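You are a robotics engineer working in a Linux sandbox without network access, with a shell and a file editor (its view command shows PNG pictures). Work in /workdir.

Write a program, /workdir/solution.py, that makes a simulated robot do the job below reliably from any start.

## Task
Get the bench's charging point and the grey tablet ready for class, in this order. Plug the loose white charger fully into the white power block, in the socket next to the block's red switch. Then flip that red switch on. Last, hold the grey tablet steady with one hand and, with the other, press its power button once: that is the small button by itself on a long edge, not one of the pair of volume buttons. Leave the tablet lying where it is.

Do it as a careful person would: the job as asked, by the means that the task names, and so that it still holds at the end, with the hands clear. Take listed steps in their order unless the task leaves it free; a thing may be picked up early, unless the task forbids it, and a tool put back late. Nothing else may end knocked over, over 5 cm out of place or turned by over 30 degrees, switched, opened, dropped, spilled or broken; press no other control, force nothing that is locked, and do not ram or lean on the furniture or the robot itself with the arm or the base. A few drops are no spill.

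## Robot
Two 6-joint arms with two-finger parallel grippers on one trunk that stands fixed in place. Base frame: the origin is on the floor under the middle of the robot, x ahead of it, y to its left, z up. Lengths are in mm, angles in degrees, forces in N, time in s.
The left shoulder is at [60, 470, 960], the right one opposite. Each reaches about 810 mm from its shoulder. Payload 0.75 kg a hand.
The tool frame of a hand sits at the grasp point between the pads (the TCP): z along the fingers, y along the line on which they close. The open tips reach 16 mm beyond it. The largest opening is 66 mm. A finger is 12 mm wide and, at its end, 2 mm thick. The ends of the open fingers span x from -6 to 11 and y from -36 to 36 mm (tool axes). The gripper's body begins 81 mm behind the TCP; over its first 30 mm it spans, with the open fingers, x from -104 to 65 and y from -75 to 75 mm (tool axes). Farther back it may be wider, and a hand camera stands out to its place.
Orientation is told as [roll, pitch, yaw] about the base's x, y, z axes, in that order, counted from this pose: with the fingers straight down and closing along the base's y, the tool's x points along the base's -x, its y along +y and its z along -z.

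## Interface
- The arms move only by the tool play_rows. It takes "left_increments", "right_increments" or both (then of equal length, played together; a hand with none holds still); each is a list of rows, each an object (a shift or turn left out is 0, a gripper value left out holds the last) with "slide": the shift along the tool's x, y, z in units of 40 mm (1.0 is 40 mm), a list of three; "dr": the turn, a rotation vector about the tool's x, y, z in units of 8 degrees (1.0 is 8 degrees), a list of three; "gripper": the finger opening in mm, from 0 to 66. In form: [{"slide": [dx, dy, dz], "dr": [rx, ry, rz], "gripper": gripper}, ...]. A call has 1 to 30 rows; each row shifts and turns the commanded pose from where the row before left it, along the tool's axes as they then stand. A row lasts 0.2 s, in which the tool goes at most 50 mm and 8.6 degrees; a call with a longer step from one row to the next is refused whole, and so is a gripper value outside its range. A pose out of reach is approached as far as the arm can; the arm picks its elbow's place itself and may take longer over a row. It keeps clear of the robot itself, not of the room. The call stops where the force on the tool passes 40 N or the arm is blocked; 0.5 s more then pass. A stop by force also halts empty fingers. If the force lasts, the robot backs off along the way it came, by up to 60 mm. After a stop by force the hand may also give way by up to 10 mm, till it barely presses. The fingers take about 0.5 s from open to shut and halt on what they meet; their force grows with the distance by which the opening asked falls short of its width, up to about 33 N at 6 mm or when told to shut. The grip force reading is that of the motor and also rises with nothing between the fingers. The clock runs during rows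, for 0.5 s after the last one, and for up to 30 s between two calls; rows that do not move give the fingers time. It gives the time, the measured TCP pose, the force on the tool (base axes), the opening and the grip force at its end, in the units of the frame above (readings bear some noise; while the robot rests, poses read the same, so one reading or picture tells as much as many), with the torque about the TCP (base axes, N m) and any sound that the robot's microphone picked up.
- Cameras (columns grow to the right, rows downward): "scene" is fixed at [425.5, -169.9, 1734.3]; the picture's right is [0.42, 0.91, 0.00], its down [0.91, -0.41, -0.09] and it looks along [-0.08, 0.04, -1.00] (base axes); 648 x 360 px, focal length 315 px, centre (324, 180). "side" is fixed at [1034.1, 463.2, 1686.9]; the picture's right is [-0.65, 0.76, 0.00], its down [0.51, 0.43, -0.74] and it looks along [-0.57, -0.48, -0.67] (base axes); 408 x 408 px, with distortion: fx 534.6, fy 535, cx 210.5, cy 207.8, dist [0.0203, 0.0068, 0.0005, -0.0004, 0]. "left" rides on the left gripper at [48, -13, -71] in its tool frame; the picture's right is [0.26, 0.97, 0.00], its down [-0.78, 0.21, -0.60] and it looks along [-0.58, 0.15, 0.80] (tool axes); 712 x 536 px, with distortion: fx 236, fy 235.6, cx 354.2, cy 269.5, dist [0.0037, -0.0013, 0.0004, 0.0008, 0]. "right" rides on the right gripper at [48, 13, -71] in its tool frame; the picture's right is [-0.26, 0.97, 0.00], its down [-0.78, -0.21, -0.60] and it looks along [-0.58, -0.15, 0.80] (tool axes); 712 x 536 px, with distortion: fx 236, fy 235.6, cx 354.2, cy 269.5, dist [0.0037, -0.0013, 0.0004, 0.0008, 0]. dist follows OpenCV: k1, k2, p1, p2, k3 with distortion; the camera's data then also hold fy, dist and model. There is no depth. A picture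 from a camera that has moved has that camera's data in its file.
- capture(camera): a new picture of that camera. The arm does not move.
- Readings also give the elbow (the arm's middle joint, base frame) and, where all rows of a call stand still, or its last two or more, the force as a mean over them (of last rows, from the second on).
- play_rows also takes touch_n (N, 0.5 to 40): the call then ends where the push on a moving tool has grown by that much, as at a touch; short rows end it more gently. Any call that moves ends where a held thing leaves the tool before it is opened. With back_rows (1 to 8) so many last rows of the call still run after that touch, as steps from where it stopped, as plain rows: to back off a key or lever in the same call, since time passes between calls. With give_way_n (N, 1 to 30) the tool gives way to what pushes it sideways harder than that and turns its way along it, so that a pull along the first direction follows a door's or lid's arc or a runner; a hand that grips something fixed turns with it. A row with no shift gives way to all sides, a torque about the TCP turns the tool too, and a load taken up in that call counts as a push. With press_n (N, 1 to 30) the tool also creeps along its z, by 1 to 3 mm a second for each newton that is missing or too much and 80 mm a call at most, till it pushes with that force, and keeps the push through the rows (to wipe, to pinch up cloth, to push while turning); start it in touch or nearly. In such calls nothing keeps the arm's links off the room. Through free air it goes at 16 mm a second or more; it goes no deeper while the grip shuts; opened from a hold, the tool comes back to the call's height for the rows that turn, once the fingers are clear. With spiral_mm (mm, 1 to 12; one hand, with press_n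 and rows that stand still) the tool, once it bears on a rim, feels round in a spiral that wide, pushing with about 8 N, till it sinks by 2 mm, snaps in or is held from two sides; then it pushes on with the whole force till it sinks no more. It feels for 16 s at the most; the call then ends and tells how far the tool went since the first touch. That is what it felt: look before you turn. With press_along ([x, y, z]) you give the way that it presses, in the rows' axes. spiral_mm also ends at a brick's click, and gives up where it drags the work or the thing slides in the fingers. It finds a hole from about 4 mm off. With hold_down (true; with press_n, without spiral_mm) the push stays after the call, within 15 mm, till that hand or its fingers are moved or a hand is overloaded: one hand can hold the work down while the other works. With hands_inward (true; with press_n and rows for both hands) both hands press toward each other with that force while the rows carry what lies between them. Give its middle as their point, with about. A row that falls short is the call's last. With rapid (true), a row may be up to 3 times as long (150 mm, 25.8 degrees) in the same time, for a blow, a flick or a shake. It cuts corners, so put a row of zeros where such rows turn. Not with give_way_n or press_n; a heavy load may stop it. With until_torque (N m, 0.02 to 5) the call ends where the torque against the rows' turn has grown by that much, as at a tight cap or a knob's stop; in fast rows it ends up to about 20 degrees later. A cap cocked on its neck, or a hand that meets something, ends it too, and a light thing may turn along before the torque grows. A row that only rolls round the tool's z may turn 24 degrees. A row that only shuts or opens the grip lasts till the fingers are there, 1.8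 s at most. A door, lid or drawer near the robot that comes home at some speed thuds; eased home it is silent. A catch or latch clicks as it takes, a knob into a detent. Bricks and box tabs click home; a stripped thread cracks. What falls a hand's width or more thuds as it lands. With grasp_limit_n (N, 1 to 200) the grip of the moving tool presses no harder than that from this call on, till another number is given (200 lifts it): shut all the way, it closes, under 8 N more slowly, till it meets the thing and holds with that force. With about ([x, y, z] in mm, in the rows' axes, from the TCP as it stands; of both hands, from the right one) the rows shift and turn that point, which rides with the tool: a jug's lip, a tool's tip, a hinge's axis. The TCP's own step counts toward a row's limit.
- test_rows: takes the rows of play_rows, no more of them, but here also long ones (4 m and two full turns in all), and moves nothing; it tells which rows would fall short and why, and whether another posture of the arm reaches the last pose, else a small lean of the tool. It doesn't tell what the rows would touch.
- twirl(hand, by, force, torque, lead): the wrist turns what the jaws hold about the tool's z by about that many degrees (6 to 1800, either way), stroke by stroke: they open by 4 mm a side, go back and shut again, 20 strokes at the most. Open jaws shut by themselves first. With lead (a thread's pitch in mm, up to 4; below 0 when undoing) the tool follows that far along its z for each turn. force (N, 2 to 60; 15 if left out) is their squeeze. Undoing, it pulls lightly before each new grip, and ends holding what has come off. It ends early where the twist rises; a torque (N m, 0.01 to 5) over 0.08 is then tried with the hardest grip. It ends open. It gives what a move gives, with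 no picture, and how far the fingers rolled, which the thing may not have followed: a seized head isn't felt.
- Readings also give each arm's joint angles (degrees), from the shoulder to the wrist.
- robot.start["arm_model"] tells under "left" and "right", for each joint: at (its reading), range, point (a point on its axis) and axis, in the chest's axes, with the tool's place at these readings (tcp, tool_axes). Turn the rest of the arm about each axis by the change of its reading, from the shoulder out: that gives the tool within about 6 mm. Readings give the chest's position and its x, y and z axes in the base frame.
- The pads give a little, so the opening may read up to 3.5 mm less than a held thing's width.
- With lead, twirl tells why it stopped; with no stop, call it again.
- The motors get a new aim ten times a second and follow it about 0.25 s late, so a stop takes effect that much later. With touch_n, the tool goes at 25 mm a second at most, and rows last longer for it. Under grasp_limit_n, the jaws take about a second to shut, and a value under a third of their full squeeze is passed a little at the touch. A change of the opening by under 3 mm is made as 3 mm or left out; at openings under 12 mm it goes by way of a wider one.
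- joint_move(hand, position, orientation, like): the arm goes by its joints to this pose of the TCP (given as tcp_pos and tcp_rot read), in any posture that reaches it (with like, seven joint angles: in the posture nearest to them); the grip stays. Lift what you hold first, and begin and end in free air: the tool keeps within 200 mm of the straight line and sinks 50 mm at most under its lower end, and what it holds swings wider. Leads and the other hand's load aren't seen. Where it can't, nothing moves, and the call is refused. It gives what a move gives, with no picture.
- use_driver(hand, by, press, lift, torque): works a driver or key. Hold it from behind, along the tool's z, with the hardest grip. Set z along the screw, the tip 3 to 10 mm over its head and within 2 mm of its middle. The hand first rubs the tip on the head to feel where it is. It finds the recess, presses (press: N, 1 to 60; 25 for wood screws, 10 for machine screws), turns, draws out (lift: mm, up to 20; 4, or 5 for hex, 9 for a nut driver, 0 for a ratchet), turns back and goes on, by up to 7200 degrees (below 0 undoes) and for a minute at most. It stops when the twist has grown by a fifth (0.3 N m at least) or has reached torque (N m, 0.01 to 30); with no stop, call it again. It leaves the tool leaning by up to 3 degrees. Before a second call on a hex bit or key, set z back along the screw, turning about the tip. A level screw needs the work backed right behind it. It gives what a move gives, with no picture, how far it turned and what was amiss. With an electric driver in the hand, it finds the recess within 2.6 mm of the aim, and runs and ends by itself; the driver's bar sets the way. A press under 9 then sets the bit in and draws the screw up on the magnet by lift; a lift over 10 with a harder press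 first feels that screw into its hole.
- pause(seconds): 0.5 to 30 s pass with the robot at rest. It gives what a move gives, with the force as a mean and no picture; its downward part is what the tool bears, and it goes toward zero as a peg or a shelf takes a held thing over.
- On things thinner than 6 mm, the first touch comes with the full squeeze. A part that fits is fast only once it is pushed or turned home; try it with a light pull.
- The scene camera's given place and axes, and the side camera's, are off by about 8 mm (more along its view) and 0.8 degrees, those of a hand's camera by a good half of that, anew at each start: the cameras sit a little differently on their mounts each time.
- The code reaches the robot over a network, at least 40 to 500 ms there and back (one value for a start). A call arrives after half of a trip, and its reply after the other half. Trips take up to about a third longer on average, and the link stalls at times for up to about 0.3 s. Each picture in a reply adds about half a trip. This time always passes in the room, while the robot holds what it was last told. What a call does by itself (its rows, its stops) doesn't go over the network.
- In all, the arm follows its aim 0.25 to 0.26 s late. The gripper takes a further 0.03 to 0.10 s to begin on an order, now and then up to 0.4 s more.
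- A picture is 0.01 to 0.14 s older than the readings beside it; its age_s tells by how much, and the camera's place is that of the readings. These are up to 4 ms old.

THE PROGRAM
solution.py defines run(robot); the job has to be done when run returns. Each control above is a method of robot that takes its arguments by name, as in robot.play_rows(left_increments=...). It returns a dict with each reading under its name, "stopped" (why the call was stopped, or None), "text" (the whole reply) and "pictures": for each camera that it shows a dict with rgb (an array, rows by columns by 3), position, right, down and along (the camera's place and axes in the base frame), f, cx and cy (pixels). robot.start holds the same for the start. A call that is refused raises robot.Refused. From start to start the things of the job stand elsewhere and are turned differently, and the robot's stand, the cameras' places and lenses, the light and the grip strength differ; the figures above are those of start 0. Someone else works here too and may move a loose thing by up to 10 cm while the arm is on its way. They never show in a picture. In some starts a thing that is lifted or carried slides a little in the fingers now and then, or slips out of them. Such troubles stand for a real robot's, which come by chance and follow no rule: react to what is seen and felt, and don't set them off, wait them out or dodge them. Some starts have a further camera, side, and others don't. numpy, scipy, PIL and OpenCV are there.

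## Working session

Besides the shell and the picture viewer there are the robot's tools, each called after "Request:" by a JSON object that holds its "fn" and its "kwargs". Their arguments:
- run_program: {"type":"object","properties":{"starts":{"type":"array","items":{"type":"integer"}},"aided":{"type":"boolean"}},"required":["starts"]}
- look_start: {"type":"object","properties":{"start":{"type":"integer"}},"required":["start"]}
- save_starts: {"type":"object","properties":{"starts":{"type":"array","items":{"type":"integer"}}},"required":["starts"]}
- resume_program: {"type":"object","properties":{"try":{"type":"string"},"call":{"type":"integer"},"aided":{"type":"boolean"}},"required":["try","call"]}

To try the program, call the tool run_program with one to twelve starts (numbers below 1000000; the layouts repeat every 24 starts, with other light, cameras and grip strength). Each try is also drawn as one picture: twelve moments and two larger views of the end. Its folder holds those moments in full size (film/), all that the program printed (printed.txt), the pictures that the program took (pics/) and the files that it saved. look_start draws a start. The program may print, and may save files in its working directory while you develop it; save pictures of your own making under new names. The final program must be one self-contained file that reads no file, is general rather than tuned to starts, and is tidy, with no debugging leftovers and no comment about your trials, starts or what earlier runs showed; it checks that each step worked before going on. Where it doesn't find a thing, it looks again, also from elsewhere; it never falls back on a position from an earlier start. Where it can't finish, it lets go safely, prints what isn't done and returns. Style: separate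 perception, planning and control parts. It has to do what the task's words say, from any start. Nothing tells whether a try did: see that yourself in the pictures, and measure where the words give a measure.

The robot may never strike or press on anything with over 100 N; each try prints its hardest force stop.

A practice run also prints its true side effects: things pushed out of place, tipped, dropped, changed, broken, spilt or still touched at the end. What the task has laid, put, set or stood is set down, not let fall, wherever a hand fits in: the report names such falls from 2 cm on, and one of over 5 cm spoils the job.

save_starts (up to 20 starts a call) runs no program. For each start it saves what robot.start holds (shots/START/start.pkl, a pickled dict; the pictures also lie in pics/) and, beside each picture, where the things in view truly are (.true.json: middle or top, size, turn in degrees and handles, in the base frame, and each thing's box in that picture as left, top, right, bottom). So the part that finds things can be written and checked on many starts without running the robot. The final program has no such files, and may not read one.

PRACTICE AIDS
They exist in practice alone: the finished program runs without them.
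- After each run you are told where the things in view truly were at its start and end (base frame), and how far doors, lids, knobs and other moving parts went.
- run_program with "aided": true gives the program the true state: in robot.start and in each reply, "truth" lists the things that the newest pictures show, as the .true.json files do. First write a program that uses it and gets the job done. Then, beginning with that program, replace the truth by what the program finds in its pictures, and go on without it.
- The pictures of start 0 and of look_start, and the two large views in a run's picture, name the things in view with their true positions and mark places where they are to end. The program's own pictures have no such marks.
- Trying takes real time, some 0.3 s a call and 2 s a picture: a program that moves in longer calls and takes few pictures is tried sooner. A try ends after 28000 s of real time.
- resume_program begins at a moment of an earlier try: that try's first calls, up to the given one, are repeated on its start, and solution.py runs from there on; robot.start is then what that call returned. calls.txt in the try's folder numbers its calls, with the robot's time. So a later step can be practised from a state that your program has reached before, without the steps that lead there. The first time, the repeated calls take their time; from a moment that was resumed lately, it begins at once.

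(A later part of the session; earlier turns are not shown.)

```bash
cd /workdir; cat src/r_job.py
```

```text
# ======================================================================================
# The job
# ======================================================================================

Kind = namedtuple("Kind", "name spot measure distance lean")
BLOCK = Kind("power block", spot_block, measure_block, 190.0, 15.0)
CHARGER = Kind("charger", spot_charger, measure_charger, 190.0, 10.0)
TABLET = Kind("grey tablet", spot_tablet, measure_tablet, 230.0, 20.0)


class Job:
    def __init__(self, robot):
        self.robot = robot
        self.right, self.left = Arm(robot, "right"), Arm(robot, "left")
        self.overview = self.block = self.charger = self.tablet = self.hold = None
        self.yaw = self.sway = 0.0

    # ---- Finding things ----

    def sightings(self, kind, arm):
        """Rough poses of a thing: from the fixed cameras, then from the hand at several places."""
        arm.park()
        cameras = [camera for camera in ("scene", "side") if camera in self.robot.start["pictures"]]
        views = [View(self.robot.capture(camera=camera)["pictures"][camera]) for camera in cameras]
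        self.overview = views[0]
        for rank in zip_longest(*(kind.spot(view) for view in views)):
            yield from (pose for pose in rank if pose is not None)
        side = np.sign(arm.kinematics.shoulder[1])
        for x, y in ((360, 120), (560, 260), (340, -60), (520, 60), (360, 320)):
            lookout = plan_view(arm.kinematics, np.array([x, side * y, BENCH]), 340.0)
            if lookout is not None:
                arm.travel(lookout)
                yield from kind.spot(arm.look())

    def inspect(self, kind, arm, rough, yaw=None):
        """Measure a thing from above, at or near a rough pose; gives the fit and its view, or None."""
        for _ in range(3):
            middle = rough[:3, 3]
            tool = plan_view(arm.kinematics, middle, kind.distance, yaw, kind.lean)
            if tool is None:
                return None
            arm.grip(OPEN)
            arm.travel(tool)
            view = arm.look(calibrate=True)
            near = [pose for pose in kind.spot(view) if norm(pose[:2, 3] - middle[:2]) < 150]
            near = [pose for pose in near if self.may_be(kind, pose)]
            fit = next(filter(None, (kind.measure(view, pose) for pose in near[:2] + [rough])), None)
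            rough = fit.pose if fit else near[0] if near else rough
            if norm(rough[:2, 3] - middle[:2]) < (45 if fit else 20):
                return fit and (fit, view)
        return None

    def may_be(self, kind, pose):
        """Parts of the block are as white as the charger."""
        if kind is not CHARGER:
            return True
        x, y, _ = place(inv(self.block), pose[:3, 3])
        return not (-135 < x < 150 and abs(y) < 55)

    def find(self, kind, arm, last=None):
        """Find a thing, first where it was last seen, and measure it from near by."""
        tried = []
        for rough in chain([] if last is None else [last], self.sightings(kind, arm)):
            if self.may_be(kind, rough) and sum(norm(rough[:2, 3] - spot) < 40 for spot in tried) < 2:
                tried.append(rough[:2, 3])
                found = self.inspect(kind, arm, rough)
                if found:
                    return found[0]
        raise Trouble(f"the {kind.name} was not found")

    # ---- Plugging in ----

    def plug_in(self):
        arm = self.right
        self.left.park()
        self.block = levelled(arm.learn(self.find(BLOCK, arm), BENCH + BLOCK_HEIGHT))
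        # The lead has to leave toward the middle of the bench, or it would double back under the charger.
        self.yaw = 90.0 * np.sign(place(inv(self.block), arm.kinematics.shoulder)[1])
        for _ in range(6):
            if self.pick_charger(arm) and self.insert_charger(arm):
                return
        raise Trouble("the charger would not go in")

    def pick_charger(self, arm):
        """Take the charger; false where it was not where it had been seen."""
        fit = self.find(CHARGER, arm, self.charger)
        self.charger = levelled(arm.learn(fit, BENCH - PIN_TIPS[2]))
        grasp = plan_grasp(arm.kinematics, self.charger)
        note('grasp',grasp is not None and (heading(grasp[:3,1]),-np.degrees(np.arcsin(grasp[2,0]))),self.charger[:3,3],heading(self.charger[:3,0]),fit.support,arm.offsets.values) #D
        if grasp is None:
            raise Trouble("the charger is out of reach")
        arm.travel(backed(self.charger @ grasp, 65, 15), BENCH + 165)
        for distance, doubt in ((25, [7, 7, 5, 1.5, 1.5, 4]), (0, [3, 3, 3, 1, 1, 2]), (0, [2, 2, 2, 1, 1, 1.5]),
                                (0, [2, 2, 2, 1, 1, 1.5]), (0, [2, 2, 2, 1, 1, 1.5])):
            fit = fit_model(arm.look(), charger_model, self.charger, doubt)
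            note('  approach',round(fit.support,2),fit.seen,step_between(self.charger,fit.pose),step_between(fit.pose @ grasp, arm.pose)) #D
            if fit.support < (0.6 if distance else 0.45):
                arm.move(backed(arm.pose, 40, 20), stride=15.0)
                return False
            self.charger = levelled(arm.learn(fit, BENCH - PIN_TIPS[2]) if distance else fit.pose)
            miss = step_between(self.charger @ grasp, arm.pose)
            if abs(miss[1]) < 1.2 and norm(miss[:3]) < 3.5:
                break
            arm.move(backed(self.charger @ grasp, distance), stride=12.0, within=4.0 if distance else 1.5)
        return self.lift_charger(arm)

    def lift_charger(self, arm):
        """Shut the fingers round the charger and raise it a little; false where it did not come along."""
        self.hold = inv(arm.pose) @ self.charger
        arm.grip(0)
        say(arm,'shut') #D
        arm.move(shifted(arm.pose, 25 * Z), stride=12.0)
        return self.track_charger(arm, arm.look(), [2, 0.7, 2, 0.5, 2, 0.5])

    def track_charger(self, arm, view, doubt=(1, 0.7, 1, 0.5, 1, 0.5)):
        """Measure how the charger lies between the fingers; false where it is not there."""
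        if arm.opening < 20:
            return False
        prior = arm.pose @ squared(self.hold)
        steady = fit_model(view, charger_model, prior, doubt)
        slid = fit_model(view, charger_model, shifted(prior, -6 * Z), [8, 0.7, 11, 0.5, 10, 0.5])
        fit = slid if slid.support > steady.support + 0.08 else steady
        note('  hold',round(steady.support,2),round(slid.support,2),step_between(prior,fit.pose),inv(inv(arm.pose)@fit.pose)[:3]@np.r_[PADS,1],step_between(levelled(fit.pose),fit.pose)[3:],self.robot.truth.get('charger',{}).get('tilt')) #D
        if fit.support > 0.4:
            self.hold = inv(arm.pose) @ fit.pose
        return True

    def grasp_will_do(self, arm):
        """The hand has to lean well over for its camera to see the pins, and to reach a far socket."""
        sway, best = (plan_sway(arm.kinematics, self.block, self.yaw, tool) for tool in (inv(self.hold), side_grasp()))
        distance, angle = gap(inv(self.hold), side_grasp())
        return sway is not None and sway < (best or 0) + 2.5 and distance < 20 and angle < 23

    def shift_grasp(self, arm):
        """Stand the charger on the bench, where the loosened fingers keep it upright, and lean the hand over."""
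        rest = plan_rest(arm.kinematics, self.overview, self.block, self.yaw, inv(self.hold))
        if rest is None:
            raise Trouble("there is no place to stand the charger")
        arm.travel(shifted(rest @ inv(self.hold), 30 * Z), arm.pose[2, 3] + 60, within=5.0)
        for height in (8, -3):
            if not self.track_charger(arm, arm.look()):
                return False
            arm.move(shifted(rest @ inv(self.hold), height * Z), stride=5.0, within=2.0 if height > 0 else None)
            say(arm,'rest') #D
        self.charger = arm.pose @ self.hold
        note('  stands',self.charger[:3,3],step_between(rest,self.charger)) #D
        self.charger = levelled(self.charger)
        arm.grip(2 * CHARGER_HALF[1] + 9)
        arm.look() #D
        note(self.robot.truth.get('charger')) #D
        arm.move(*pivoting(arm.pose, self.charger @ side_grasp(), PADS), within=2.5)
        arm.look() #D
        note(self.robot.truth.get('charger')) #D
        return self.lift_charger(arm)

    def over_socket(self, arm, height):
        """The tool's pose that has the held charger's pins this high above the holes."""
        self.sway = plan_sway(arm.kinematics, self.block, self.yaw, inv(self.hold), self.sway)
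        if self.sway is None:
            raise Trouble("the socket is out of reach")
        return shifted(entry_pose(self.block, self.yaw, self.sway) @ inv(self.hold), height * self.block[:3, 2])

    def sight_socket(self, arm, doubt=(2.5, 2.5, 2.5, 1, 1, 1)):
        """Measure the held charger and the block in one picture; gives the pins' tips and the twist."""
        view = arm.look()
        if not self.track_charger(arm, view):
            raise Trouble("the charger slipped out")
        charger = arm.pose @ self.hold
        view.blockers.append(charger_solid(charger))
        fit = fit_model(view, block_model(), self.block, doubt)
        if fit.support > 0.55:
            self.block = fit.pose
        entry = entry_pose(self.block, self.yaw, self.sway)
        note('  socket',round(fit.support,2),fit.seen,place(inv(self.block) @ charger, PIN_TIPS),step_between(entry, charger)[3:],self.sway,arm.joints[1:3]) #D
        return place(inv(self.block) @ charger, PIN_TIPS), gap(entry, charger)[1]

    def carry_charger(self, arm):
        """Bring the held charger over the socket; false where it is lost on the way."""
        for _ in range(2):
            if not (self.grasp_will_do(arm) or self.shift_grasp(arm)):
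                return False
        self.sway = 0.0
        above = self.over_socket(arm, 38)
        arm.rise(above[2, 3])
        arm.reach(above, stride=25.0, within=8.0)
        self.sight_socket(arm, [8, 8, 8, 2, 2, 3])
        return True

    def enter_holes(self, arm):
        """Steer the pins into the holes by sight and feel; false where they stand on the plate."""
        arm.move(self.over_socket(arm, 14), stride=8.0, within=3.0)
        allowance = np.zeros(3)
        for attempt in range(5):
            for _ in range(5):
                tips, twist = self.sight_socket(arm)
                if norm(tips[:2] - allowance[:2]) < 1.0 and 1.5 < tips[2] < 7 and twist < 1.8:
                    break
                arm.move(shifted(self.over_socket(arm, 4), self.block[:3, :3] @ allowance), stride=8.0, within=1.2)
            arm.follow(arm.path_through([shifted(self.over_socket(arm, -5), self.block[:3, :3] @ allowance)], 3.0))
            say(arm,'down') #D
            tips, _ = self.sight_socket(arm)
            note(self.robot.truth.get('charger')) #D
            # Pins that stand on the plate are at its height, which settles their distance from the camera.
            ray = tips - place(inv(self.block) @ arm.pose, arm.mount[:3, 3])
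            miss = tips - ray * np.clip(tips[2], -2.5, 0) / ray[2]
            note('  miss',miss,allowance) #D
            if norm(miss[:2]) > 2.0 and tips[2] > -4.5 and attempt < 2:
                allowance[:2] = np.clip(allowance[:2] - 0.7 * miss[:2], -4, 4)
                arm.move(shifted(arm.pose, 6 * Z), stride=6.0)
                continue
            arm.bear_down(12.0, 2.0, wrist=0.3, spiral_mm=4.0)
            say(arm,'press') #D
            tips, _ = self.sight_socket(arm)
            note(self.robot.truth.get('charger')) #D
            if "snap" in arm.heard or (tips[2] < -4.5 and norm(tips[:2]) < 8):
                return True
            arm.move(shifted(arm.pose, 8 * Z), stride=6.0)
        return False

    def insert_charger(self, arm):
        """Carry the held charger to the socket and push it home; false where it has to be taken anew."""
        if not self.carry_charger(arm):
            return False
        arm.heard = []
        if not self.enter_holes(arm):
            raise Trouble("the pins did not find the holes")
        if self.sway == 0:
            arm.push_until_snap([])
        arm.grip(OPEN)
        arm.move(backed(arm.pose, 45, 10), stride=12.0)
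        seat = frame(SEATED_HEIGHT * Z, turn(Z, self.yaw))
        for pushes in range(3):
            proud = self.charger_stands_proud(arm, seat)
            if "snap" in arm.heard:
                return True
            viewpoint = arm.pose
            self.push_home(arm, proud)
            arm.grip(OPEN)
            arm.travel(viewpoint, BENCH + 160)
        raise Trouble("the charger did not go fully in")

    def charger_stands_proud(self, arm, seat):
        """How far the charger in the socket is from being fully in."""
        view = arm.look()
        charger = fit_model(view, charger_model, self.block @ shifted(seat, 2 * Z), [2, 2, 4, 3, 2, 1])
        view.blockers.append(charger_solid(charger.pose))
        block = fit_model(view, block_model(), self.block, [2.5, 2.5, 2.5, 1, 1, 1])
        if block.support > 0.55:
            self.block = block.pose
        note('  proud',round(charger.support,2),round(block.support,2),step_between(self.block@seat,charger.pose),self.robot.truth.get('charger')) #D
        return place(inv(self.block), charger.pose[:3, 3])[2] - SEATED_HEIGHT

    def push_home(self, arm, proud):
        """Push the charger down from its top with the shut fingertips."""
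        top = place(self.block, (SEATED_HEIGHT + CHARGER_HALF[2] + max(proud, 0)) * Z)
        tool = plan_poke(arm.kinematics, top, TIP_LOWER, heading(top - arm.kinematics.shoulder), 25.0)
        arm.rise(BENCH + 160)
        arm.grip(0)
        arm.travel(shifted(tool, 12 * Z), BENCH + 160, within=2.0)
        arm.follow(arm.path_through([shifted(tool, -2 * Z)], 5.0))
        say(arm,'ontop') #D
        arm.push_until_snap(np.array([[-4, 0, 0], [8, 0, 0], [-4, -6, 0], [0, 12, 0]]) @ self.block[:3, :3].T)
        arm.rise(BENCH + 160)

    # ---- Switching on ----

    def switch_on(self):
        arm = self.right
        end = ROCKER_PIVOT + turn(Y, -ROCKER_TILT) @ (ROCKER_HALF * [1, 0, 1] - 5 * X)
        for _ in range(2):
            spot = place(self.block, end)
            tool = plan_poke(arm.kinematics, spot, TIP_LOWER, heading(spot - arm.kinematics.shoulder), 15.0)
            if tool is None:
                raise Trouble("the switch is out of reach")
            arm.rise(BENCH + 150)
            arm.grip(0)
            for height, doubt in ((45, 7), (18, 3)):
                arm.travel(with_point_at(tool[:3, :3], TIP_LOWER, place(self.block, end) + height * Z),
                           BENCH + (150 if height > 20 else 0), within=3.0)
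                fit = fit_model(arm.look(), rocker_model(-ROCKER_TILT), self.block, [doubt] * 3 + [1, 1, 1.5])
                note('  rocker',round(fit.support,2),fit.seen,step_between(self.block,fit.pose)) #D
                if fit.support > 0.7:
                    self.block = fit.pose
            start = with_point_at(tool[:3, :3], TIP_LOWER, place(self.block, end) + 6 * Z)
            for depth in (13, 19, 26, 34):
                arm.move(start, stride=8.0, within=2.0)
                heard = arm.tap(start, -(6 + depth) * Z, 6.0, dwell=3)
                say(arm,'tap%d'%depth) #D
                if heard:
                    break
            if self.switch_is_on(arm):
                return
        raise Trouble("the switch did not flip")

    def switch_is_on(self, arm):
        """Look at the rocker from the side."""
        arm.rise(BENCH + 150)
        arm.grip(OPEN)
        tool = plan_view(arm.kinematics, place(self.block, -30 * X), 150.0, heading(self.block[:3, 1]), 30.0)
        arm.travel(tool, BENCH + 150)
        view = arm.look()
        view.blockers.append(charger_solid(self.block @ frame(SEATED_HEIGHT * Z, turn(Z, 90))))
        rough = max((fit_model(view, block_model(tilt), self.block, [6, 6, 6, 1.5, 1.5, 2])
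                     for tilt in (-ROCKER_TILT, ROCKER_TILT)), key=lambda fit: fit.support)
        off, on = (fit_model(view, rocker_model(tilt), rough.pose, [1, 1, 1, 0.5, 0.5, 0.5]).support
                   for tilt in (-ROCKER_TILT, ROCKER_TILT))
        note('  switch',round(rough.support,2),off,on,self.robot.truth.get('power block switch',{}).get('now')) #D
        self.block = rough.pose
        return on > off

    # ---- Pressing the power button ----

    def press_power(self):
        was_lit = None
        for _ in range(4):
            presser, holder, button = self.find_button()
            lit = screen_is_lit(presser.look(), self.tablet)
            was_lit = lit if was_lit is None else was_lit
            if lit != was_lit:
                return
            presser.park()
            held = self.hold_tablet(holder, button)
            if held is not None and self.press_button(presser, holder, button,
                                                      lambda: screen_is_lit(holder.look(), held) != was_lit):
                return
            self.clear_hands()
        raise Trouble("the power button was not pressed")

    def find_button(self):
        """Find the tablet and its power button; gives the arm on the button's side, the other arm and its place."""
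        for presser, holder in ((self.right, self.left), (self.left, self.right)) * 2:
            fit = self.find(TABLET, presser, self.tablet)
            self.tablet = levelled(presser.learn(fit, BENCH + TABLET_HEIGHT))
            if place(inv(self.tablet), presser.kinematics.shoulder)[1] > 0:
                self.tablet = self.tablet @ frame(rotation=turn(Z, 180))
            for distance, lean in ((170.0, 30.0), (210.0, 35.0)):
                edge = place(self.tablet, -TABLET_HALF[1] * Y)
                tool = plan_view(presser.kinematics, edge, distance, heading(self.tablet[:3, 1]), lean)
                if tool is not None:
                    presser.travel(tool)
                    view = presser.look()
                    fit = measure_tablet(view, self.tablet)
                    button = fit and find_power_button(view, fit.pose)
                    note('  button',fit and (round(fit.support,2),fit.seen,step_between(self.tablet,fit.pose)),button) #D
                    if button is not None:
                        self.tablet = levelled(presser.learn(fit, BENCH + TABLET_HEIGHT))
                        return presser, holder, button
            presser.park()
        raise Trouble("the power button was not found")

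    def hold_tablet(self, arm, button):
        """Hold the tablet down across from the button; gives its pose as this arm sees it, or None."""
        found = self.inspect(TABLET, arm, self.tablet, heading(-self.tablet[:3, 1]))
        if not found:
            return None
        tablet = levelled(arm.learn(found[0], BENCH + TABLET_HEIGHT))
        if tablet[:3, 0] @ self.tablet[:3, 0] < 0:
            tablet = tablet @ frame(rotation=turn(Z, 180))
        tool = plan_poke(arm.kinematics, place(tablet, [0.25 * button, 53.0, 0.0]), TIP_LOWER,
                         heading(-tablet[:3, 1]), 28.0, swings=range(-45, 46, 15), sways=(0,))
        if tool is None:
            raise Trouble("the tablet is out of reach")
        tool = inv(tablet) @ tool
        arm.reach(shifted(tablet @ tool, 45 * Z), within=5.0)
        fit = fit_model(arm.look(), tablet_model, tablet, [4, 4, 4, 1, 1, 1.5])
        note('  holdfit',round(fit.support,2),fit.seen,step_between(tablet,fit.pose),arm.offsets.values,heading(-tool[:3,0]),np.degrees(np.arccos(-tool[2,2]))) #D
        if fit.support < 0.6:
            return None
        tablet = levelled(arm.learn(fit, BENCH + TABLET_HEIGHT))
        tool = tablet @ tool
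        arm.grip(36.0)
        arm.move(shifted(tool, 12 * Z), stride=12.0, within=2.5)
        arm.follow(arm.path_through([shifted(tool, 2 * Z)], 4.0))
        say(arm,'touch'+str(arm.pose[:3,3]-tool[:3,3])) #D
        stopped = arm.bear_down(12.0, 3.0, hold_down=True)
        say(arm,'hold'+str(arm.pose[:3,3]-tool[:3,3])) #D
        return tipped(tablet) if not stopped and abs(arm.pose[2, 3] - tool[2, 3] + 2) < 6 else None

    def sight_button(self, arm, holder, button, guesses, doubt):
        """Measure the held tablet and its button, starting from some guesses; false where it is not seen."""
        view = arm.look()
        view.blockers += finger_solids(holder.pose, holder.opening)
        fit = max((fit_model(view, together(tablet_model, button_model(button)), guess, doubt) for guess in guesses),
                  key=lambda fit: fit.support)
        note('  near',round(fit.support,2),fit.seen,step_between(self.tablet,fit.pose),np.degrees(fit.pose[2,:2]),fit.spread,self.robot.truth.get('grey tablet power button',{}).get('centre')) #D
        if fit.support > 0.6:
            self.tablet = fit.pose
        return fit.support > 0.6

    def press_button(self, arm, holder, button, answered):
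        """Press the button until the screen has answered; false where it has not."""
        lying, self.tablet = self.tablet, tipped(self.tablet)
        face = np.array([button, -TABLET_HALF[1] - 1.0, -BUTTON_DEPTH - 2.0])
        stroke = plan_stroke(arm.kinematics, place(self.tablet, face), self.tablet[:3, 1])
        face[0] -= 1.5 * stroke @ self.tablet[:3, 0]
        tool = plan_poke(arm.kinematics, place(self.tablet, face), TIP_UPPER, heading(self.tablet[:3, 1]), 20.0,
                         swings=range(-30, 31, 10), other_hand=holder.pose)
        if tool is None:
            raise Trouble("the power button is out of reach")
        note('  presser',heading(-tool[:3,0]),np.degrees(np.arccos(-tool[2,2])),hand_gap(tool,holder.pose),stroke) #D
        tool = inv(self.tablet) @ tool

        def before(distance, height=0.0):
            return shifted(self.tablet @ tool, height * Z - distance * stroke)

        arm.travel(backed(before(5), 35, 60), within=10.0)
        if not self.sight_button(arm, holder, button, [self.tablet, tipped(lying, 2.0), lying], [7, 7, 5, 2, 2, 3]):
            return False
        for height in (45, 18):
            arm.move(before(5, height), stride=20.0, within=1 + height / 10)
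            if not self.sight_button(arm, holder, button, [self.tablet], [2.5, 2.5, 2.5, 1, 1, 1]):
                return False
        arm.grip(0)
        arm.move(before(5), stride=6.0, within=1.2)
        arm.relax()
        arm.heard,holder.heard=[],[] #D
        note('  start',place(inv(self.tablet)@arm.pose,TIP_UPPER),arm.force) #D
        depth = place(inv(self.tablet) @ arm.pose, TIP_UPPER)[1] - face[1]
        for deeper in (7.0, 10.0):
            if answered() or arm.sweep((deeper - depth) * stroke, 4.5):
                break
            depth = deeper
            note('  in',place(inv(self.tablet)@arm.pose,TIP_UPPER),arm.force,arm.heard,holder.heard,arm.reply['left_ft_force']) #D
        arm.sweep(-(depth + 6) * stroke, 12.0)
        note('  out',place(inv(self.tablet)@arm.pose,TIP_UPPER),arm.heard,holder.heard) #D
        arm.move(backed(arm.pose, 20, 45), stride=15.0)
        arm.grip(OPEN)
        return answered()

    def clear_hands(self):
        for arm in (self.left, self.right):
            arm.rise(BENCH + 100)
        for arm in (self.left, self.right):
            arm.park()


def run(robot):
    job = Job(robot)
    job.plug_in()
    job.switch_on()
    job.press_power()
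    job.clear_hands()
```

```bash
cd /workdir; cat src/a_geometry.py src/b_view.py src/c_models.py src/d_find.py
```

```text
"""Plug in the charger, switch the power block on, and press the grey tablet's power button.

The file has four parts: geometry, perception, planning and control; the job's steps come last.
Poses are 4x4 matrices in the base frame, lengths are in mm and angles in degrees.
"""
from collections import namedtuple
from itertools import chain, product, zip_longest

import cv2
import numpy as np
from scipy.ndimage import label as label_runs, median_filter
from scipy.spatial import ConvexHull
from scipy.spatial.transform import Rotation

# ======================================================================================
# Geometry
# ======================================================================================

X, Y, Z = np.eye(3)
FINGERS_DOWN = np.diag([-1.0, 1.0, -1.0])
inv = np.linalg.inv
norm = np.linalg.norm


def unit(v):
    v = np.asarray(v, float)
    return v / np.maximum(norm(v, axis=-1, keepdims=True), 1e-9)


def frame(position=(0, 0, 0), rotation=np.eye(3)):
    pose = np.eye(4)
    pose[:3, :3], pose[:3, 3] = rotation, position
    return pose


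def turn(axis, degrees):
    return Rotation.from_rotvec(np.asarray(axis) * degrees, degrees=True).as_matrix()


def place(pose, points):
    return np.asarray(points, float) @ pose[:3, :3].T + pose[:3, 3]


def shifted(pose, shift):
    return frame(pose[:3, 3] + shift, pose[:3, :3])


def nudged(pose, step):
    """The pose moved by a step (shift, rotation vector) along and about its own axes."""
    return pose @ frame(step[:3], turn(step[3:], 1.0))


def step_between(start, end):
    """The step that `nudged` needs to get from one pose to the other."""
    change = inv(start) @ end
    return np.r_[change[:3, 3], Rotation.from_matrix(change[:3, :3]).as_rotvec(degrees=True)]


def gap(a, b):
    """Distance and angle between two poses."""
    step = step_between(a, b)
    return norm(step[:3]), norm(step[3:])


def heading(direction):
    return np.degrees(np.arctan2(direction[1], direction[0]))


def levelled(pose):
    return frame(pose[:3, 3], turn(Z, heading(pose[:3, 0])))


# ======================================================================================
# Perception: pictures, and fitting a model's edges to them
# ======================================================================================

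# An edge point has a place, a direction (the inside lies to its left), a look and a weight.
Edges = namedtuple("Edges", "point along look weight")
Fit = namedtuple("Fit", "pose support seen spread")

# Looks: how (lightness, warmth, redness) inside differ from outside, scaled to a clear edge.
DARKER, LIGHTER, REDDER, COOLER, ANY, LINE = range(6)
CONTRAST = np.array([[-5, 0, 0], [5, 0, 0], [0, 0, 6], [0, -8, 0], [8, 14, 0], [-25, 0, 0]], np.float32)


def joined(parts):
    return Edges(*(np.concatenate(column) for column in zip(*parts)))


def segment(start, end, look, count, weight=1.0):
    start, end = np.asarray(start, float), np.asarray(end, float)
    share = (np.arange(count)[:, None] + 0.5) / count
    return Edges(start + share * (end - start), np.tile(unit(end - start), (count, 1)),
                 np.full(count, look), np.full(count, weight))


def circle(centre, radius, look, count, weight=1.0):
    angle = np.arange(count) * 2 * np.pi / count
    outward = np.c_[np.cos(angle), np.sin(angle), np.zeros(count)]
    return Edges(centre + radius * outward, np.cross(Z, outward), np.full(count, look), np.full(count, weight))


def only(edges, kept):
    return Edges(*(column[kept] for column in edges))


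def corners(half):
    return np.array(list(product((-1, 1), repeat=3))) * half


def outline(centres, radius, eye, look, count, weight=1.0):
    """The outline of the convex body that equal balls span, as seen from a point."""
    ahead = unit(centres.mean(0) - eye)
    right = unit(np.cross(ahead, np.eye(3)[np.abs(ahead).argmin()]))
    down = np.cross(ahead, right)
    rays = unit(centres - eye)[:, None]
    sine = np.minimum(radius / norm(centres - eye, axis=1), 0.99)[:, None, None]
    angle = np.arange(32)[:, None] * np.pi / 16
    sideways = unit(np.cross(rays, np.cos(angle) * right + np.sin(angle) * down))
    rim = (centres[:, None] + radius * (np.sqrt(1 - sine ** 2) * sideways - sine * rays) - eye).reshape(-1, 3)
    ring = ConvexHull(rim @ np.c_[right, -down] / np.maximum(rim @ ahead, 1.0)[:, None]).vertices
    rim = rim[np.r_[ring, ring[0]]]
    way = np.r_[0, np.cumsum(norm(np.diff(unit(rim), axis=0), axis=1))]
    stations = (np.arange(count) + 0.5) / count * way[-1]
    spread = np.c_[rim, np.ones(len(rim))] / norm(rim, axis=1)[:, None]
    blend = np.column_stack([np.interp(stations, way, column) for column in spread.T])
    along = unit(np.diff(rim, axis=0))[np.searchsorted(way, stations) - 1]
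    return Edges(eye + blend[:, :3] / blend[:, 3:], along, np.full(count, look), np.full(count, weight))


def solid(points):
    """The faces of the convex body with these corners."""
    return np.unique(ConvexHull(points).equations.round(6), axis=0)


def hidden(points, eye, faces):
    """Which points lie in or behind a convex body."""
    slope = (points - eye) @ faces[:, :3].T
    crossing = -(faces[:, :3] @ eye + faces[:, 3]) / np.where(slope == 0, 1e-9, slope)
    return np.where(slope < 0, crossing, 0).max(-1) < np.minimum(np.where(slope >= 0, crossing, 1).min(-1), 1)


class View:
    """A picture with its camera's pose and the convex bodies that block its sight."""

    def __init__(self, picture, pose=None, blockers=()):
        axes = np.column_stack([picture["right"], picture["down"], picture["along"]])
        self.pose = frame(picture["position"], Rotation.from_matrix(axes).as_matrix()) if pose is None else pose
        self.focal = np.array([picture["f"], picture.get("fy", picture["f"])])
        self.centre = np.array([picture["cx"], picture["cy"]]) - 0.5
        self.distortion = picture.get("dist", np.zeros(5))
        self.blockers = list(blockers)
        self.rgb = np.asarray(picture["rgb"])
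        red, green, blue = np.log(self.rgb.astype(np.float32) + 12).transpose(2, 0, 1)
        self.channels = np.dstack([(red + green + blue) / 3, red - blue, red - green])
        self.blurred = {}

    @property
    def eye(self):
        return self.pose[:3, 3]

    def project(self, points):
        local = (points - self.eye) @ self.pose[:3, :3]
        depth = np.maximum(local[..., 2], 1e-3)
        x, y = local[..., 0] / depth, local[..., 1] / depth
        k1, k2, p1, p2, k3 = self.distortion
        r = np.minimum(x * x + y * y, 4.0)
        gain = 1 + r * (k1 + r * (k2 + r * k3))
        bent = np.stack([x * gain + 2 * p1 * x * y + p2 * (r + 2 * x * x),
                         y * gain + 2 * p2 * x * y + p1 * (r + 2 * y * y)], -1)
        return np.clip(bent * self.focal + self.centre, -1e4, 1e4)

    def sees(self, points, border=3):
        """Which points are inside the picture with no blocker before them."""
        pixels = self.project(points)
        seen = ((pixels >= border) & (pixels < np.array(self.rgb.shape[1::-1]) - border)).all(-1)
        for faces in self.blockers:
            seen &= ~hidden(points, self.eye, faces)
        return seen

    def sample(self, pixels, blur=0.7):
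        if blur not in self.blurred:
            self.blurred[blur] = cv2.GaussianBlur(self.channels, (0, 0), blur)
        grid = pixels.reshape(-1, *pixels.shape[-2:]).astype(np.float32)
        values = cv2.remap(self.blurred[blur], grid, None, cv2.INTER_LINEAR, borderMode=cv2.BORDER_REPLICATE)
        return values.reshape(*pixels.shape[:-1], 3)

    def outward(self, points, along):
        direction = unit(self.project(points + 0.1 * along) - self.project(points))
        return np.stack([-direction[..., 1], direction[..., 0]], -1)

    def edge_strength(self, pixels, outward, look, scale):
        """How clearly each pixel (rows of edge points) shows its edge: 1 and more is clear."""
        blur, gain, line = 0.7 * scale, CONTRAST[look], look == LINE
        offset = outward * np.where(line, 2.0 * scale, 1.2 * scale)[:, None]
        inside, outside = self.sample(pixels - offset, blur), self.sample(pixels + offset, blur)
        step = (inside - outside) * gain
        strength = step.sum(-1)
        if (look == ANY).any():
            shading = (self.sample(pixels - 3 * offset, blur) - self.sample(pixels + 3 * offset, blur)) * gain
            size = np.sqrt((step * step).sum(-1)) + 1e-6
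            sharp = np.clip(1.5 * size - 0.5 * (shading * step).sum(-1) / size, 0, size)
            strength = np.where(look == ANY, sharp, strength)
        if line.any():
            dip = ((self.sample(pixels, blur) - (inside + outside) / 2) * gain).sum(-1)
            strength = np.where(line, scale * (dip - 0.3 * np.abs(step[..., 0])), strength)
        return strength


def visible_edges(view, model, pose):
    edges = model(place(inv(pose), view.eye))
    return only(edges, view.sees(place(pose, edges.point)))


def edge_slopes(view, edges, prior, step):
    """The edges' pixels and normals at a step from the prior, and how they move with that step."""
    pose = nudged(prior, step)
    points = place(pose, edges.point)
    pixels, outward = view.project(points), view.outward(points, edges.along @ pose[:3, :3].T)
    moved = view.project(np.array([place(nudged(prior, step + 0.01 * axis), edges.point) for axis in np.eye(6)]))
    return pixels, outward, ((moved - pixels) * outward).sum(-1).T / 0.01


def rate_steps(view, edges, outward, prior, steps, sigma, scale):
    """How well each step from the prior explains the picture, less a price for straying."""
    turns = Rotation.from_rotvec(steps[:, 3:], degrees=True).as_matrix()
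    points = place(prior, edges.point @ turns.transpose(0, 2, 1) + steps[:, None, :3])
    strength = np.tanh(view.edge_strength(view.project(points), outward, edges.look, scale))
    return strength @ edges.weight / edges.weight.sum() - 0.004 * ((steps / sigma) ** 2).sum(1)


def search_steps(view, model, prior, sigma, scales):
    """Coarse-to-fine random search; gives a few distinct steps from the prior that explain many edges."""
    random = np.random.default_rng(0)
    steps = np.vstack([np.zeros(6), random.normal(size=(2499, 6)) * sigma * [1, 1, 1, 0.7, 0.7, 0.7]])
    leaders = steps[:1]
    for scale in scales:
        edges = visible_edges(view, model, nudged(prior, leaders[0]))
        if len(edges.point) < 8:
            break
        _, outward, slopes = edge_slopes(view, edges, prior, leaders[0])
        steps = steps[np.argsort(-rate_steps(view, edges, outward, prior, steps, sigma, scale))]
        metric = slopes.T @ slopes / len(slopes) / scale ** 2
        leaders = []
        while len(leaders) < 16 and len(steps):
            leaders.append(steps[0])
            steps = steps[np.einsum("ni,ij,nj->n", steps - steps[0], metric, steps - steps[0]) > 0.4]
        leaders = np.array(leaders)
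        shape = np.linalg.cholesky(inv(3 * metric + np.diag((0.6 * sigma) ** -2.0)))
        noise = random.normal(size=(60, len(leaders), 6)) @ shape.T * random.uniform(0.3, 1.5, (60, 1, 1))
        steps = np.vstack([leaders, (leaders + noise).reshape(-1, 6)])
    return leaders[:4]


def refine_step(view, model, prior, sigma, step):
    """Pull the model onto the nearest edges; gives the fit and its rating."""
    for reach in (4, 3, 2, 2, 1.5):
        edges = visible_edges(view, model, nudged(prior, step))
        if len(edges.point) < 8:
            return Fit(prior, 0.0, 0, sigma), -1.0
        pixels, outward, slopes = edge_slopes(view, edges, prior, step)
        offsets = np.arange(-reach - 1, reach + 1.01, 0.2)
        strength = view.edge_strength(pixels + offsets[:, None, None] * outward, outward, edges.look, 1.0)
        peak = (strength[1:-1] >= strength[:-2]) & (strength[1:-1] >= strength[2:])
        merit = np.where(peak, np.tanh(strength[1:-1] / 2), 0) * np.exp(-(offsets[1:-1, None] / reach) ** 2)
        pick = merit.argmax(0) + 1
        miss = offsets[pick]
        clear = np.clip(strength[pick, np.arange(len(pick))] * 2 - 0.3, 0, 1) * (merit.max(0) > 0)
        change = np.zeros(6)
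        for tolerance in (reach, reach / 2, reach / 3, reach / 3):
            weight = edges.weight * clear / (1 + ((miss - slopes @ change) / tolerance) ** 2) ** 2
            knowledge = slopes.T @ (slopes * weight[:, None]) + np.diag(sigma ** -2.0)
            change = np.linalg.solve(knowledge, slopes.T @ (weight * miss) - step / sigma ** 2)
        step = step + change
    support = float(clear * (np.abs(miss - slopes @ change) < 1.2) @ edges.weight / edges.weight.sum())
    fit = Fit(nudged(prior, step), support, len(miss), np.sqrt(np.diag(inv(knowledge))))
    return fit, support - 0.004 * ((step / sigma) ** 2).sum()


def fit_model(view, model, prior, sigma, scales=(5, 4, 3, 2, 1.5, 1.5)):
    """The pose near the prior (sigma: its doubt, in its own axes) at which the model fits the view.

    The model gives its edges for an eye point in its own frame.
    """
    sigma = np.asarray(sigma, float)
    starts = [np.zeros(6), *search_steps(view, model, prior, sigma, scales)]
    return max((refine_step(view, model, prior, sigma, step) for step in starts), key=lambda pair: pair[1])[0]


# ======================================================================================
# Perception: the shapes of the things
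# ======================================================================================

# Power block: the origin is on the face of the socket next to the switch, x leads away from the switch.
BLOCK_HEIGHT = 51.0
SOCKET_PITCH, PLATE_HALF, RING_RADIUS, HOLE_RADIUS, PIN_OFFSET = 90.0, 41.0, 25.0, 2.6, 9.5
ROCKER_PIVOT, ROCKER_HALF, ROCKER_TILT = np.array([-80.0, 5.0, -9.0]), np.array([15.0, 10.0, 7.0]), 12.0

# Charger: the origin is the middle of its body, the pins point along -z and the lead along -x.
CHARGER_HALF, CHARGER_ROUNDING, PIN_LENGTH, PIN_RADIUS = np.array([22.0, 15.0, 22.0]), 4.0, 19.0, 2.0
PIN_TIPS, LEAD_ROOT = np.array([0.0, 0.0, -CHARGER_HALF[2] - PIN_LENGTH]), np.array([-22.0, 0.0, 5.0])
SEATED_HEIGHT = 23.5

# Tablet: the origin is the middle of its screen, x runs along its long edges. It rests on a hump in
# the middle of its back, on which it spins easily; a push near an edge tips it until the rim rests too.
TABLET_HALF, TABLET_ROUNDING, TABLET_HEIGHT, RIM_DEPTH = np.array([106.5, 69.0]), 8.5, 10.0, 7.2
SCREEN_HALF, BUTTON_HALF, BUTTON_DEPTH = np.array([97.0, 61.0]), np.array([7.0, 1.0, 1.2]), 3.0
HUMP_EDGE, TIPPING_ANGLE = np.array([0.0, 31.0, -TABLET_HEIGHT]), 4.4


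def tipped(tablet, angle=TIPPING_ANGLE):
    """The tablet tipped toward its +y edge."""
    return tablet @ frame(HUMP_EDGE, turn(X, -angle)) @ frame(-HUMP_EDGE)


def rectangle(centre, half, look, spacing, inset=0.0, weight=1.0):
    """The four level edges round a centre, each shortened at both ends by the inset."""
    ring = centre + np.array([[-1, -1, 0], [1, -1, 0], [1, 1, 0], [-1, 1, 0]]) * np.r_[half, 0]
    parts = []
    for start, end in zip(ring, np.roll(ring, -1, 0)):
        trim = inset * unit(end - start)
        parts.append(segment(start + trim, end - trim, look, int(norm(end - start) / spacing), weight))
    return parts


def rocker_model(tilt):
    centres = place(frame(ROCKER_PIVOT, turn(Y, tilt)), corners(ROCKER_HALF - 1))

    def model(eye):
        edges = outline(centres, 1.0, eye, REDDER, 30)
        return only(edges, edges.point[:, 2] > ROCKER_PIVOT[2])
    return model


def block_model(tilt=-ROCKER_TILT):
    parts, rocker = [], rocker_model(tilt)
    for centre in (np.zeros(3), SOCKET_PITCH * X):
        parts.append(circle(centre, RING_RADIUS, LINE, 40))
        parts += [circle(centre + side * PIN_OFFSET * Y, HOLE_RADIUS, DARKER, 10, 2.0) for side in (-1, 1)]
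    return lambda eye: joined(parts + [rocker(eye)])


def charger_model(eye):
    parts = [outline(corners(CHARGER_HALF - CHARGER_ROUNDING), CHARGER_ROUNDING, eye, ANY, 120)]
    body = solid(corners(CHARGER_HALF - 0.5))
    for side in (-1, 1):
        centres = np.array([PIN_TIPS + PIN_RADIUS * Z, -CHARGER_HALF * Z]) + side * PIN_OFFSET * X
        pin = outline(centres, PIN_RADIUS, eye, ANY, 36, 1.5)
        parts.append(only(pin, ~hidden(pin.point, eye, body)))
    return joined(parts)


def tablet_model(eye):
    arc = circle(np.zeros(3), TABLET_ROUNDING - 1.5, ANY, 12).point
    core = corners(np.r_[TABLET_HALF - TABLET_ROUNDING, RIM_DEPTH / 2 - 1.5]) - RIM_DEPTH / 2 * Z
    rim = (core[:, None] + arc)[(core[:, None, :2] * arc[:, :2]).min(-1) > -1e-6]
    return joined(rectangle(np.zeros(3), SCREEN_HALF, DARKER, 6.0, 3.0) + [outline(rim, 1.5, eye, COOLER, 90, 0.7)])


def button_model(along):
    centres = np.array([along, -TABLET_HALF[1] - 0.6, -BUTTON_DEPTH]) + corners(BUTTON_HALF - 0.3)
    return lambda eye: outline(centres, 0.3, eye, LIGHTER, 30, 2.0)


def together(*models):
    return lambda eye: joined([model(eye) for model in models])


# Finger: its outline from the tip back, in the tool's axes and for an opening of zero.
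FINGER_TIP = np.array([[8.4, 0.3, 16.8], [-1.8, 0.15, 16.8]])
FINGER_SLOPES = np.array([[0.21, 0.415, -1.0], [-0.333, 0.084, -1.0]])


def finger_model(opening):
    parts = []
    for side in (1, -1):
        tip = FINGER_TIP + opening / 2 * Y
        ends = np.array([tip[0] + 40 * FINGER_SLOPES[0], tip[0], tip[1], tip[1] + 40 * FINGER_SLOPES[1]])
        ends = (ends * [1, side, 1])[::side]
        parts += [segment(a, b, DARKER, count) for a, b, count in zip(ends, ends[1:], (16, 5, 16))]
    edges = joined(parts)
    return lambda eye: edges


def finger_solids(tool, opening):
    """Bodies slightly larger than the two fingers."""
    points = [(x, y, 18.0) for x in (-3.5, 10.0) for y in (-0.5, 2.0)]
    points += [(x, y, -50.0) for x in (-26.0, 25.0) for y in (4.0, 32.0)]
    return [solid(place(tool, (np.array(points) + opening / 2 * Y) * [1, side, 1])) for side in (1, -1)]


def charger_solid(charger):
    return solid(place(charger, corners(CHARGER_HALF + 1.5)))


# ======================================================================================
# Perception: spotting the things in a wide view
# ======================================================================================

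BENCH = 705.0
BENCH_AREA = np.array([[140.0, -560.0], [860.0, 760.0]])
MAP_CELL = 2.5


class Map:
    """A view drawn onto a level plane: lightness, warmth and redness against those of the bench's wood."""

    def __init__(self, view, height):
        self.height = height
        x, y = (np.arange(low, high, MAP_CELL) for low, high in BENCH_AREA.T)
        points = np.dstack([*np.meshgrid(x, y), np.full((len(y), len(x)), height)])
        self.known = view.sees(points) & (unit(view.eye - points)[..., 2] > 0.45)
        colours = view.sample(view.project(points), 0.5)
        seen = colours[self.known] if self.known.any() else colours[0]
        low, high = np.percentile(seen[:, 1], [60, 90])
        self.light, self.warm, self.red = (colours - np.median(seen[(seen[:, 1] >= low) & (seen[:, 1] <= high)], 0)
                                           ).transpose(2, 0, 1)

    def turned(self, layer, yaw):
        """Running sums of the layer and of its known cells on a grid turned by the yaw, and the map onto it."""
        size = int(np.hypot(*layer.shape))
        warp = cv2.getRotationMatrix2D((layer.shape[1] / 2, layer.shape[0] / 2), yaw, 1.0)
        warp[:, 2] += size / 2 - np.array(layer.shape[::-1]) / 2
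        known = self.known.astype(np.float32)
        sums = cv2.integral(cv2.warpAffine(np.dstack([layer * known, known]), warp, (size, size)), sdepth=cv2.CV_32F)
        return sums, warp

    def spots(self, layer, inside, beside, yaws, floor, mask=None):
        """Level poses, best first, at which all inside boxes exceed all boxes beside them in a layer."""
        found = []
        rows, columns = np.nonzero(self.known if mask is None else mask & self.known)
        cells = np.c_[columns, rows, np.ones(len(rows))]
        for yaw in yaws if len(cells) else ():
            sums, warp = self.turned(layer, yaw)
            at = (cells @ warp.T).round().astype(int)

            def means(boxes):
                for box in boxes:
                    first, last = (np.clip(at + np.round(np.array(corner) / MAP_CELL).astype(int), 0, len(sums) - 1)
                                   for corner in (box[:2], box[2:]))
                    total = (sums[last[:, 1], last[:, 0]] + sums[first[:, 1], first[:, 0]]
                             - sums[last[:, 1], first[:, 0]] - sums[first[:, 1], last[:, 0]])
                    yield total[:, 0] / np.maximum(total[:, 1], 1), total[:, 1] / np.maximum((last - first).prod(1), 1)

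            within = [np.where(share > 0.4, mean, 0) for mean, share in means(inside)]
            around = [np.where(share > 0.3, mean, 0.3) for mean, share in means(beside)]
            score = (np.min(within, 0) + np.mean(within, 0) - np.max(around, 0) - np.mean(around, 0)) / 2
            found += [(score[i], yaw, *(BENCH_AREA[0] + MAP_CELL * cells[i, :2])) for i in np.argsort(-score)[:60]]
        poses = []
        for score, yaw, x, y in sorted(found, reverse=True):
            if score > floor and all(norm(pose[:2, 3] - [x, y]) > 60 for pose in poses):
                poses.append(frame([x, y, self.height], turn(Z, yaw)))
        return poses[:5]

    @property
    def bare(self):
        """How surely each cell shows no wood, from 0 to 1."""
        return np.clip(-self.warm / 0.3, 0, 1)

    @property
    def white(self):
        return self.bare * np.clip(0.7 + self.light / 0.3, 0, 1)


def free_room(view, points):
    """How far the bench is seen to be bare wood round each point."""
    top = Map(view, BENCH)
    room = cv2.distanceTransform(((top.bare < 0.3) & top.known).astype(np.uint8), cv2.DIST_L2, 5) * MAP_CELL
    cells = np.clip((points[:, :2] - BENCH_AREA[0]) / MAP_CELL, 0, np.array(room.shape[::-1]) - 1).astype(int)
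    return room[cells[:, 1], cells[:, 0]]


def margins(half_x, half_y, inner, outer):
    """The four boxes along the sides of a rectangle, between two distances from them."""
    return [(half_x + inner, -half_y, half_x + outer, half_y), (-half_x - outer, -half_y, -half_x - inner, half_y),
            (-half_x, half_y + inner, half_x, half_y + outer), (-half_x, -half_y - outer, half_x, -half_y - inner)]


def spot_block(view):
    """Poses of a long white block with a small red switch at one end."""
    top = Map(view, BENCH + BLOCK_HEIGHT)
    _, _, stats, centres = cv2.connectedComponentsWithStats((top.red > 0.4).astype(np.uint8))
    switch = np.zeros_like(top.known)
    for area, (column, row) in zip(stats[:, cv2.CC_STAT_AREA] * MAP_CELL ** 2, centres):
        if 200 < area < 1500:
            switch[round(row), round(column)] = True
    inside = [(-20, -35, 20, -18), (-20, 16, 20, 28), (45, -45, 190, -5), (45, -5, 190, 35)]
    beside = [(-20, -78, 190, -58), (-20, 48, 190, 68), (-100, -35, -60, 25)]
    found = top.spots(top.white, inside, beside, range(0, 360, 3), 0.15, switch)
    return [pose @ frame(-ROCKER_PIVOT * [1, 1, 0]) for pose in found]


def spot_tablet(view):
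    """Poses of a tablet that is neither of the wood's colour nor blue."""
    top = Map(view, BENCH + TABLET_HEIGHT)
    grey = top.bare * np.clip(1 + (top.warm + 0.65) / 0.1, -1, 1)
    every_other = np.zeros_like(top.known)
    every_other[::2, ::2] = grey[::2, ::2] > 0.3
    return top.spots(grey, margins(*TABLET_HALF - 4, -14, 0), margins(*TABLET_HALF, 5, 18), range(0, 180, 5), 0.2,
                     every_other)


def spot_charger(view):
    """Poses of a white lump of the charger's size."""
    top = Map(view, BENCH + 55)
    core = cv2.blur(top.white, (7, 7)) > 0.35
    inside = [(-18, -11, 0, 0), (0, -11, 18, 0), (-18, 0, 0, 11), (0, 0, 18, 11)]
    return top.spots(top.white, inside, margins(22, 15, 8, 18), range(0, 180, 15), 0.2, core)


# ======================================================================================
# Perception: measuring the things from near by
# ======================================================================================

def measure_block(view, rough):
    fit = fit_model(view, block_model(), rough, [10, 10, 8, 4, 4, 4])
    return fit if fit.support > 0.65 and fit.seen > 90 else None


def measure_tablet(view, rough):
    fit = fit_model(view, tablet_model, rough, [10, 10, 6, 3, 3, 4])
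    return fit if fit.support > 0.6 and fit.seen > 110 else None


def measure_charger(view, rough):
    fits = [fit_model(view, charger_model, frame(np.r_[rough[:2, 3], BENCH - PIN_TIPS[2]], turn(Z, yaw)),
                      [8, 8, 4, 1.5, 1.5, 15]) for yaw in range(0, 180, 45)]
    best = max(fits, key=lambda fit: fit.support)
    if best.support < 0.7 or best.seen < 90:
        return None
    ways = [best.pose, best.pose @ frame(rotation=turn(Z, 180))]
    return best._replace(pose=max(ways, key=lambda pose: lead_evidence(view, pose)))


def lead_evidence(view, charger):
    """How much paler than its sides the place is where the lead would leave the charger."""
    line = LEAD_ROOT - np.arange(4.0, 20.0)[:, None] * X
    line = line[~hidden(line, place(inv(charger), view.eye), solid(corners(CHARGER_HALF)))]
    if len(line) < 3:
        return 0.1
    middle, left, right = (view.sample(view.project(place(charger, line + side * Y))) @ [1, -1, 0]
                           for side in (0, 8, -8))
    return float(np.mean(middle - np.maximum(left, right)) + np.mean(middle - (left + right) / 2))


def find_power_button(view, tablet):
    """Where along the tablet's -y edge a pale button sits by itself, or None."""
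    along = np.arange(-95.0, 95.0)
    points = place(tablet, [[(x, -TABLET_HALF[1] - 0.3, z) for x in along] for z in np.arange(-6.0, -0.9, 0.5)])
    seen = view.sees(points).all(0)
    light = view.sample(view.project(points), 0.5)[..., 0]
    pale = cv2.blur(light - median_filter(light, (1, 61), mode="mirror"), (3, 3)).max(0) * seen
    marks, count = label_runs(pale > max(0.08, 0.45 * np.percentile(pale, 95)))
    runs = [along[marks == mark + 1] for mark in range(count)]
    buttons = np.array([run.mean() for run in runs if 7 <= len(run) <= 22])
    alone = [x for x in buttons if (np.abs(buttons - x) < 40).sum() == 1 and seen[np.abs(along - x) < 32].all()]
    return alone[0] if len(alone) == 1 and len(buttons) >= 3 else None


def screen_is_lit(view, tablet):
    """A screen that is on has strong colours, one that is off is black or mirrors the room."""
    x, y = np.meshgrid(*(np.linspace(-0.9, 0.9, 24) * half for half in SCREEN_HALF))
    points = place(tablet, np.dstack([x, y, 0 * x]))
    points = points[view.sees(points)]
    coloured = view.sample(view.project(points))[:, 1] < -0.6
    note('  screen',len(points),round(coloured.mean(),2),np.percentile(view.sample(view.project(points))[:, 1],[10,50,90])) #D
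    return coloured.sum() > max(0.3 * len(points), 10)
```

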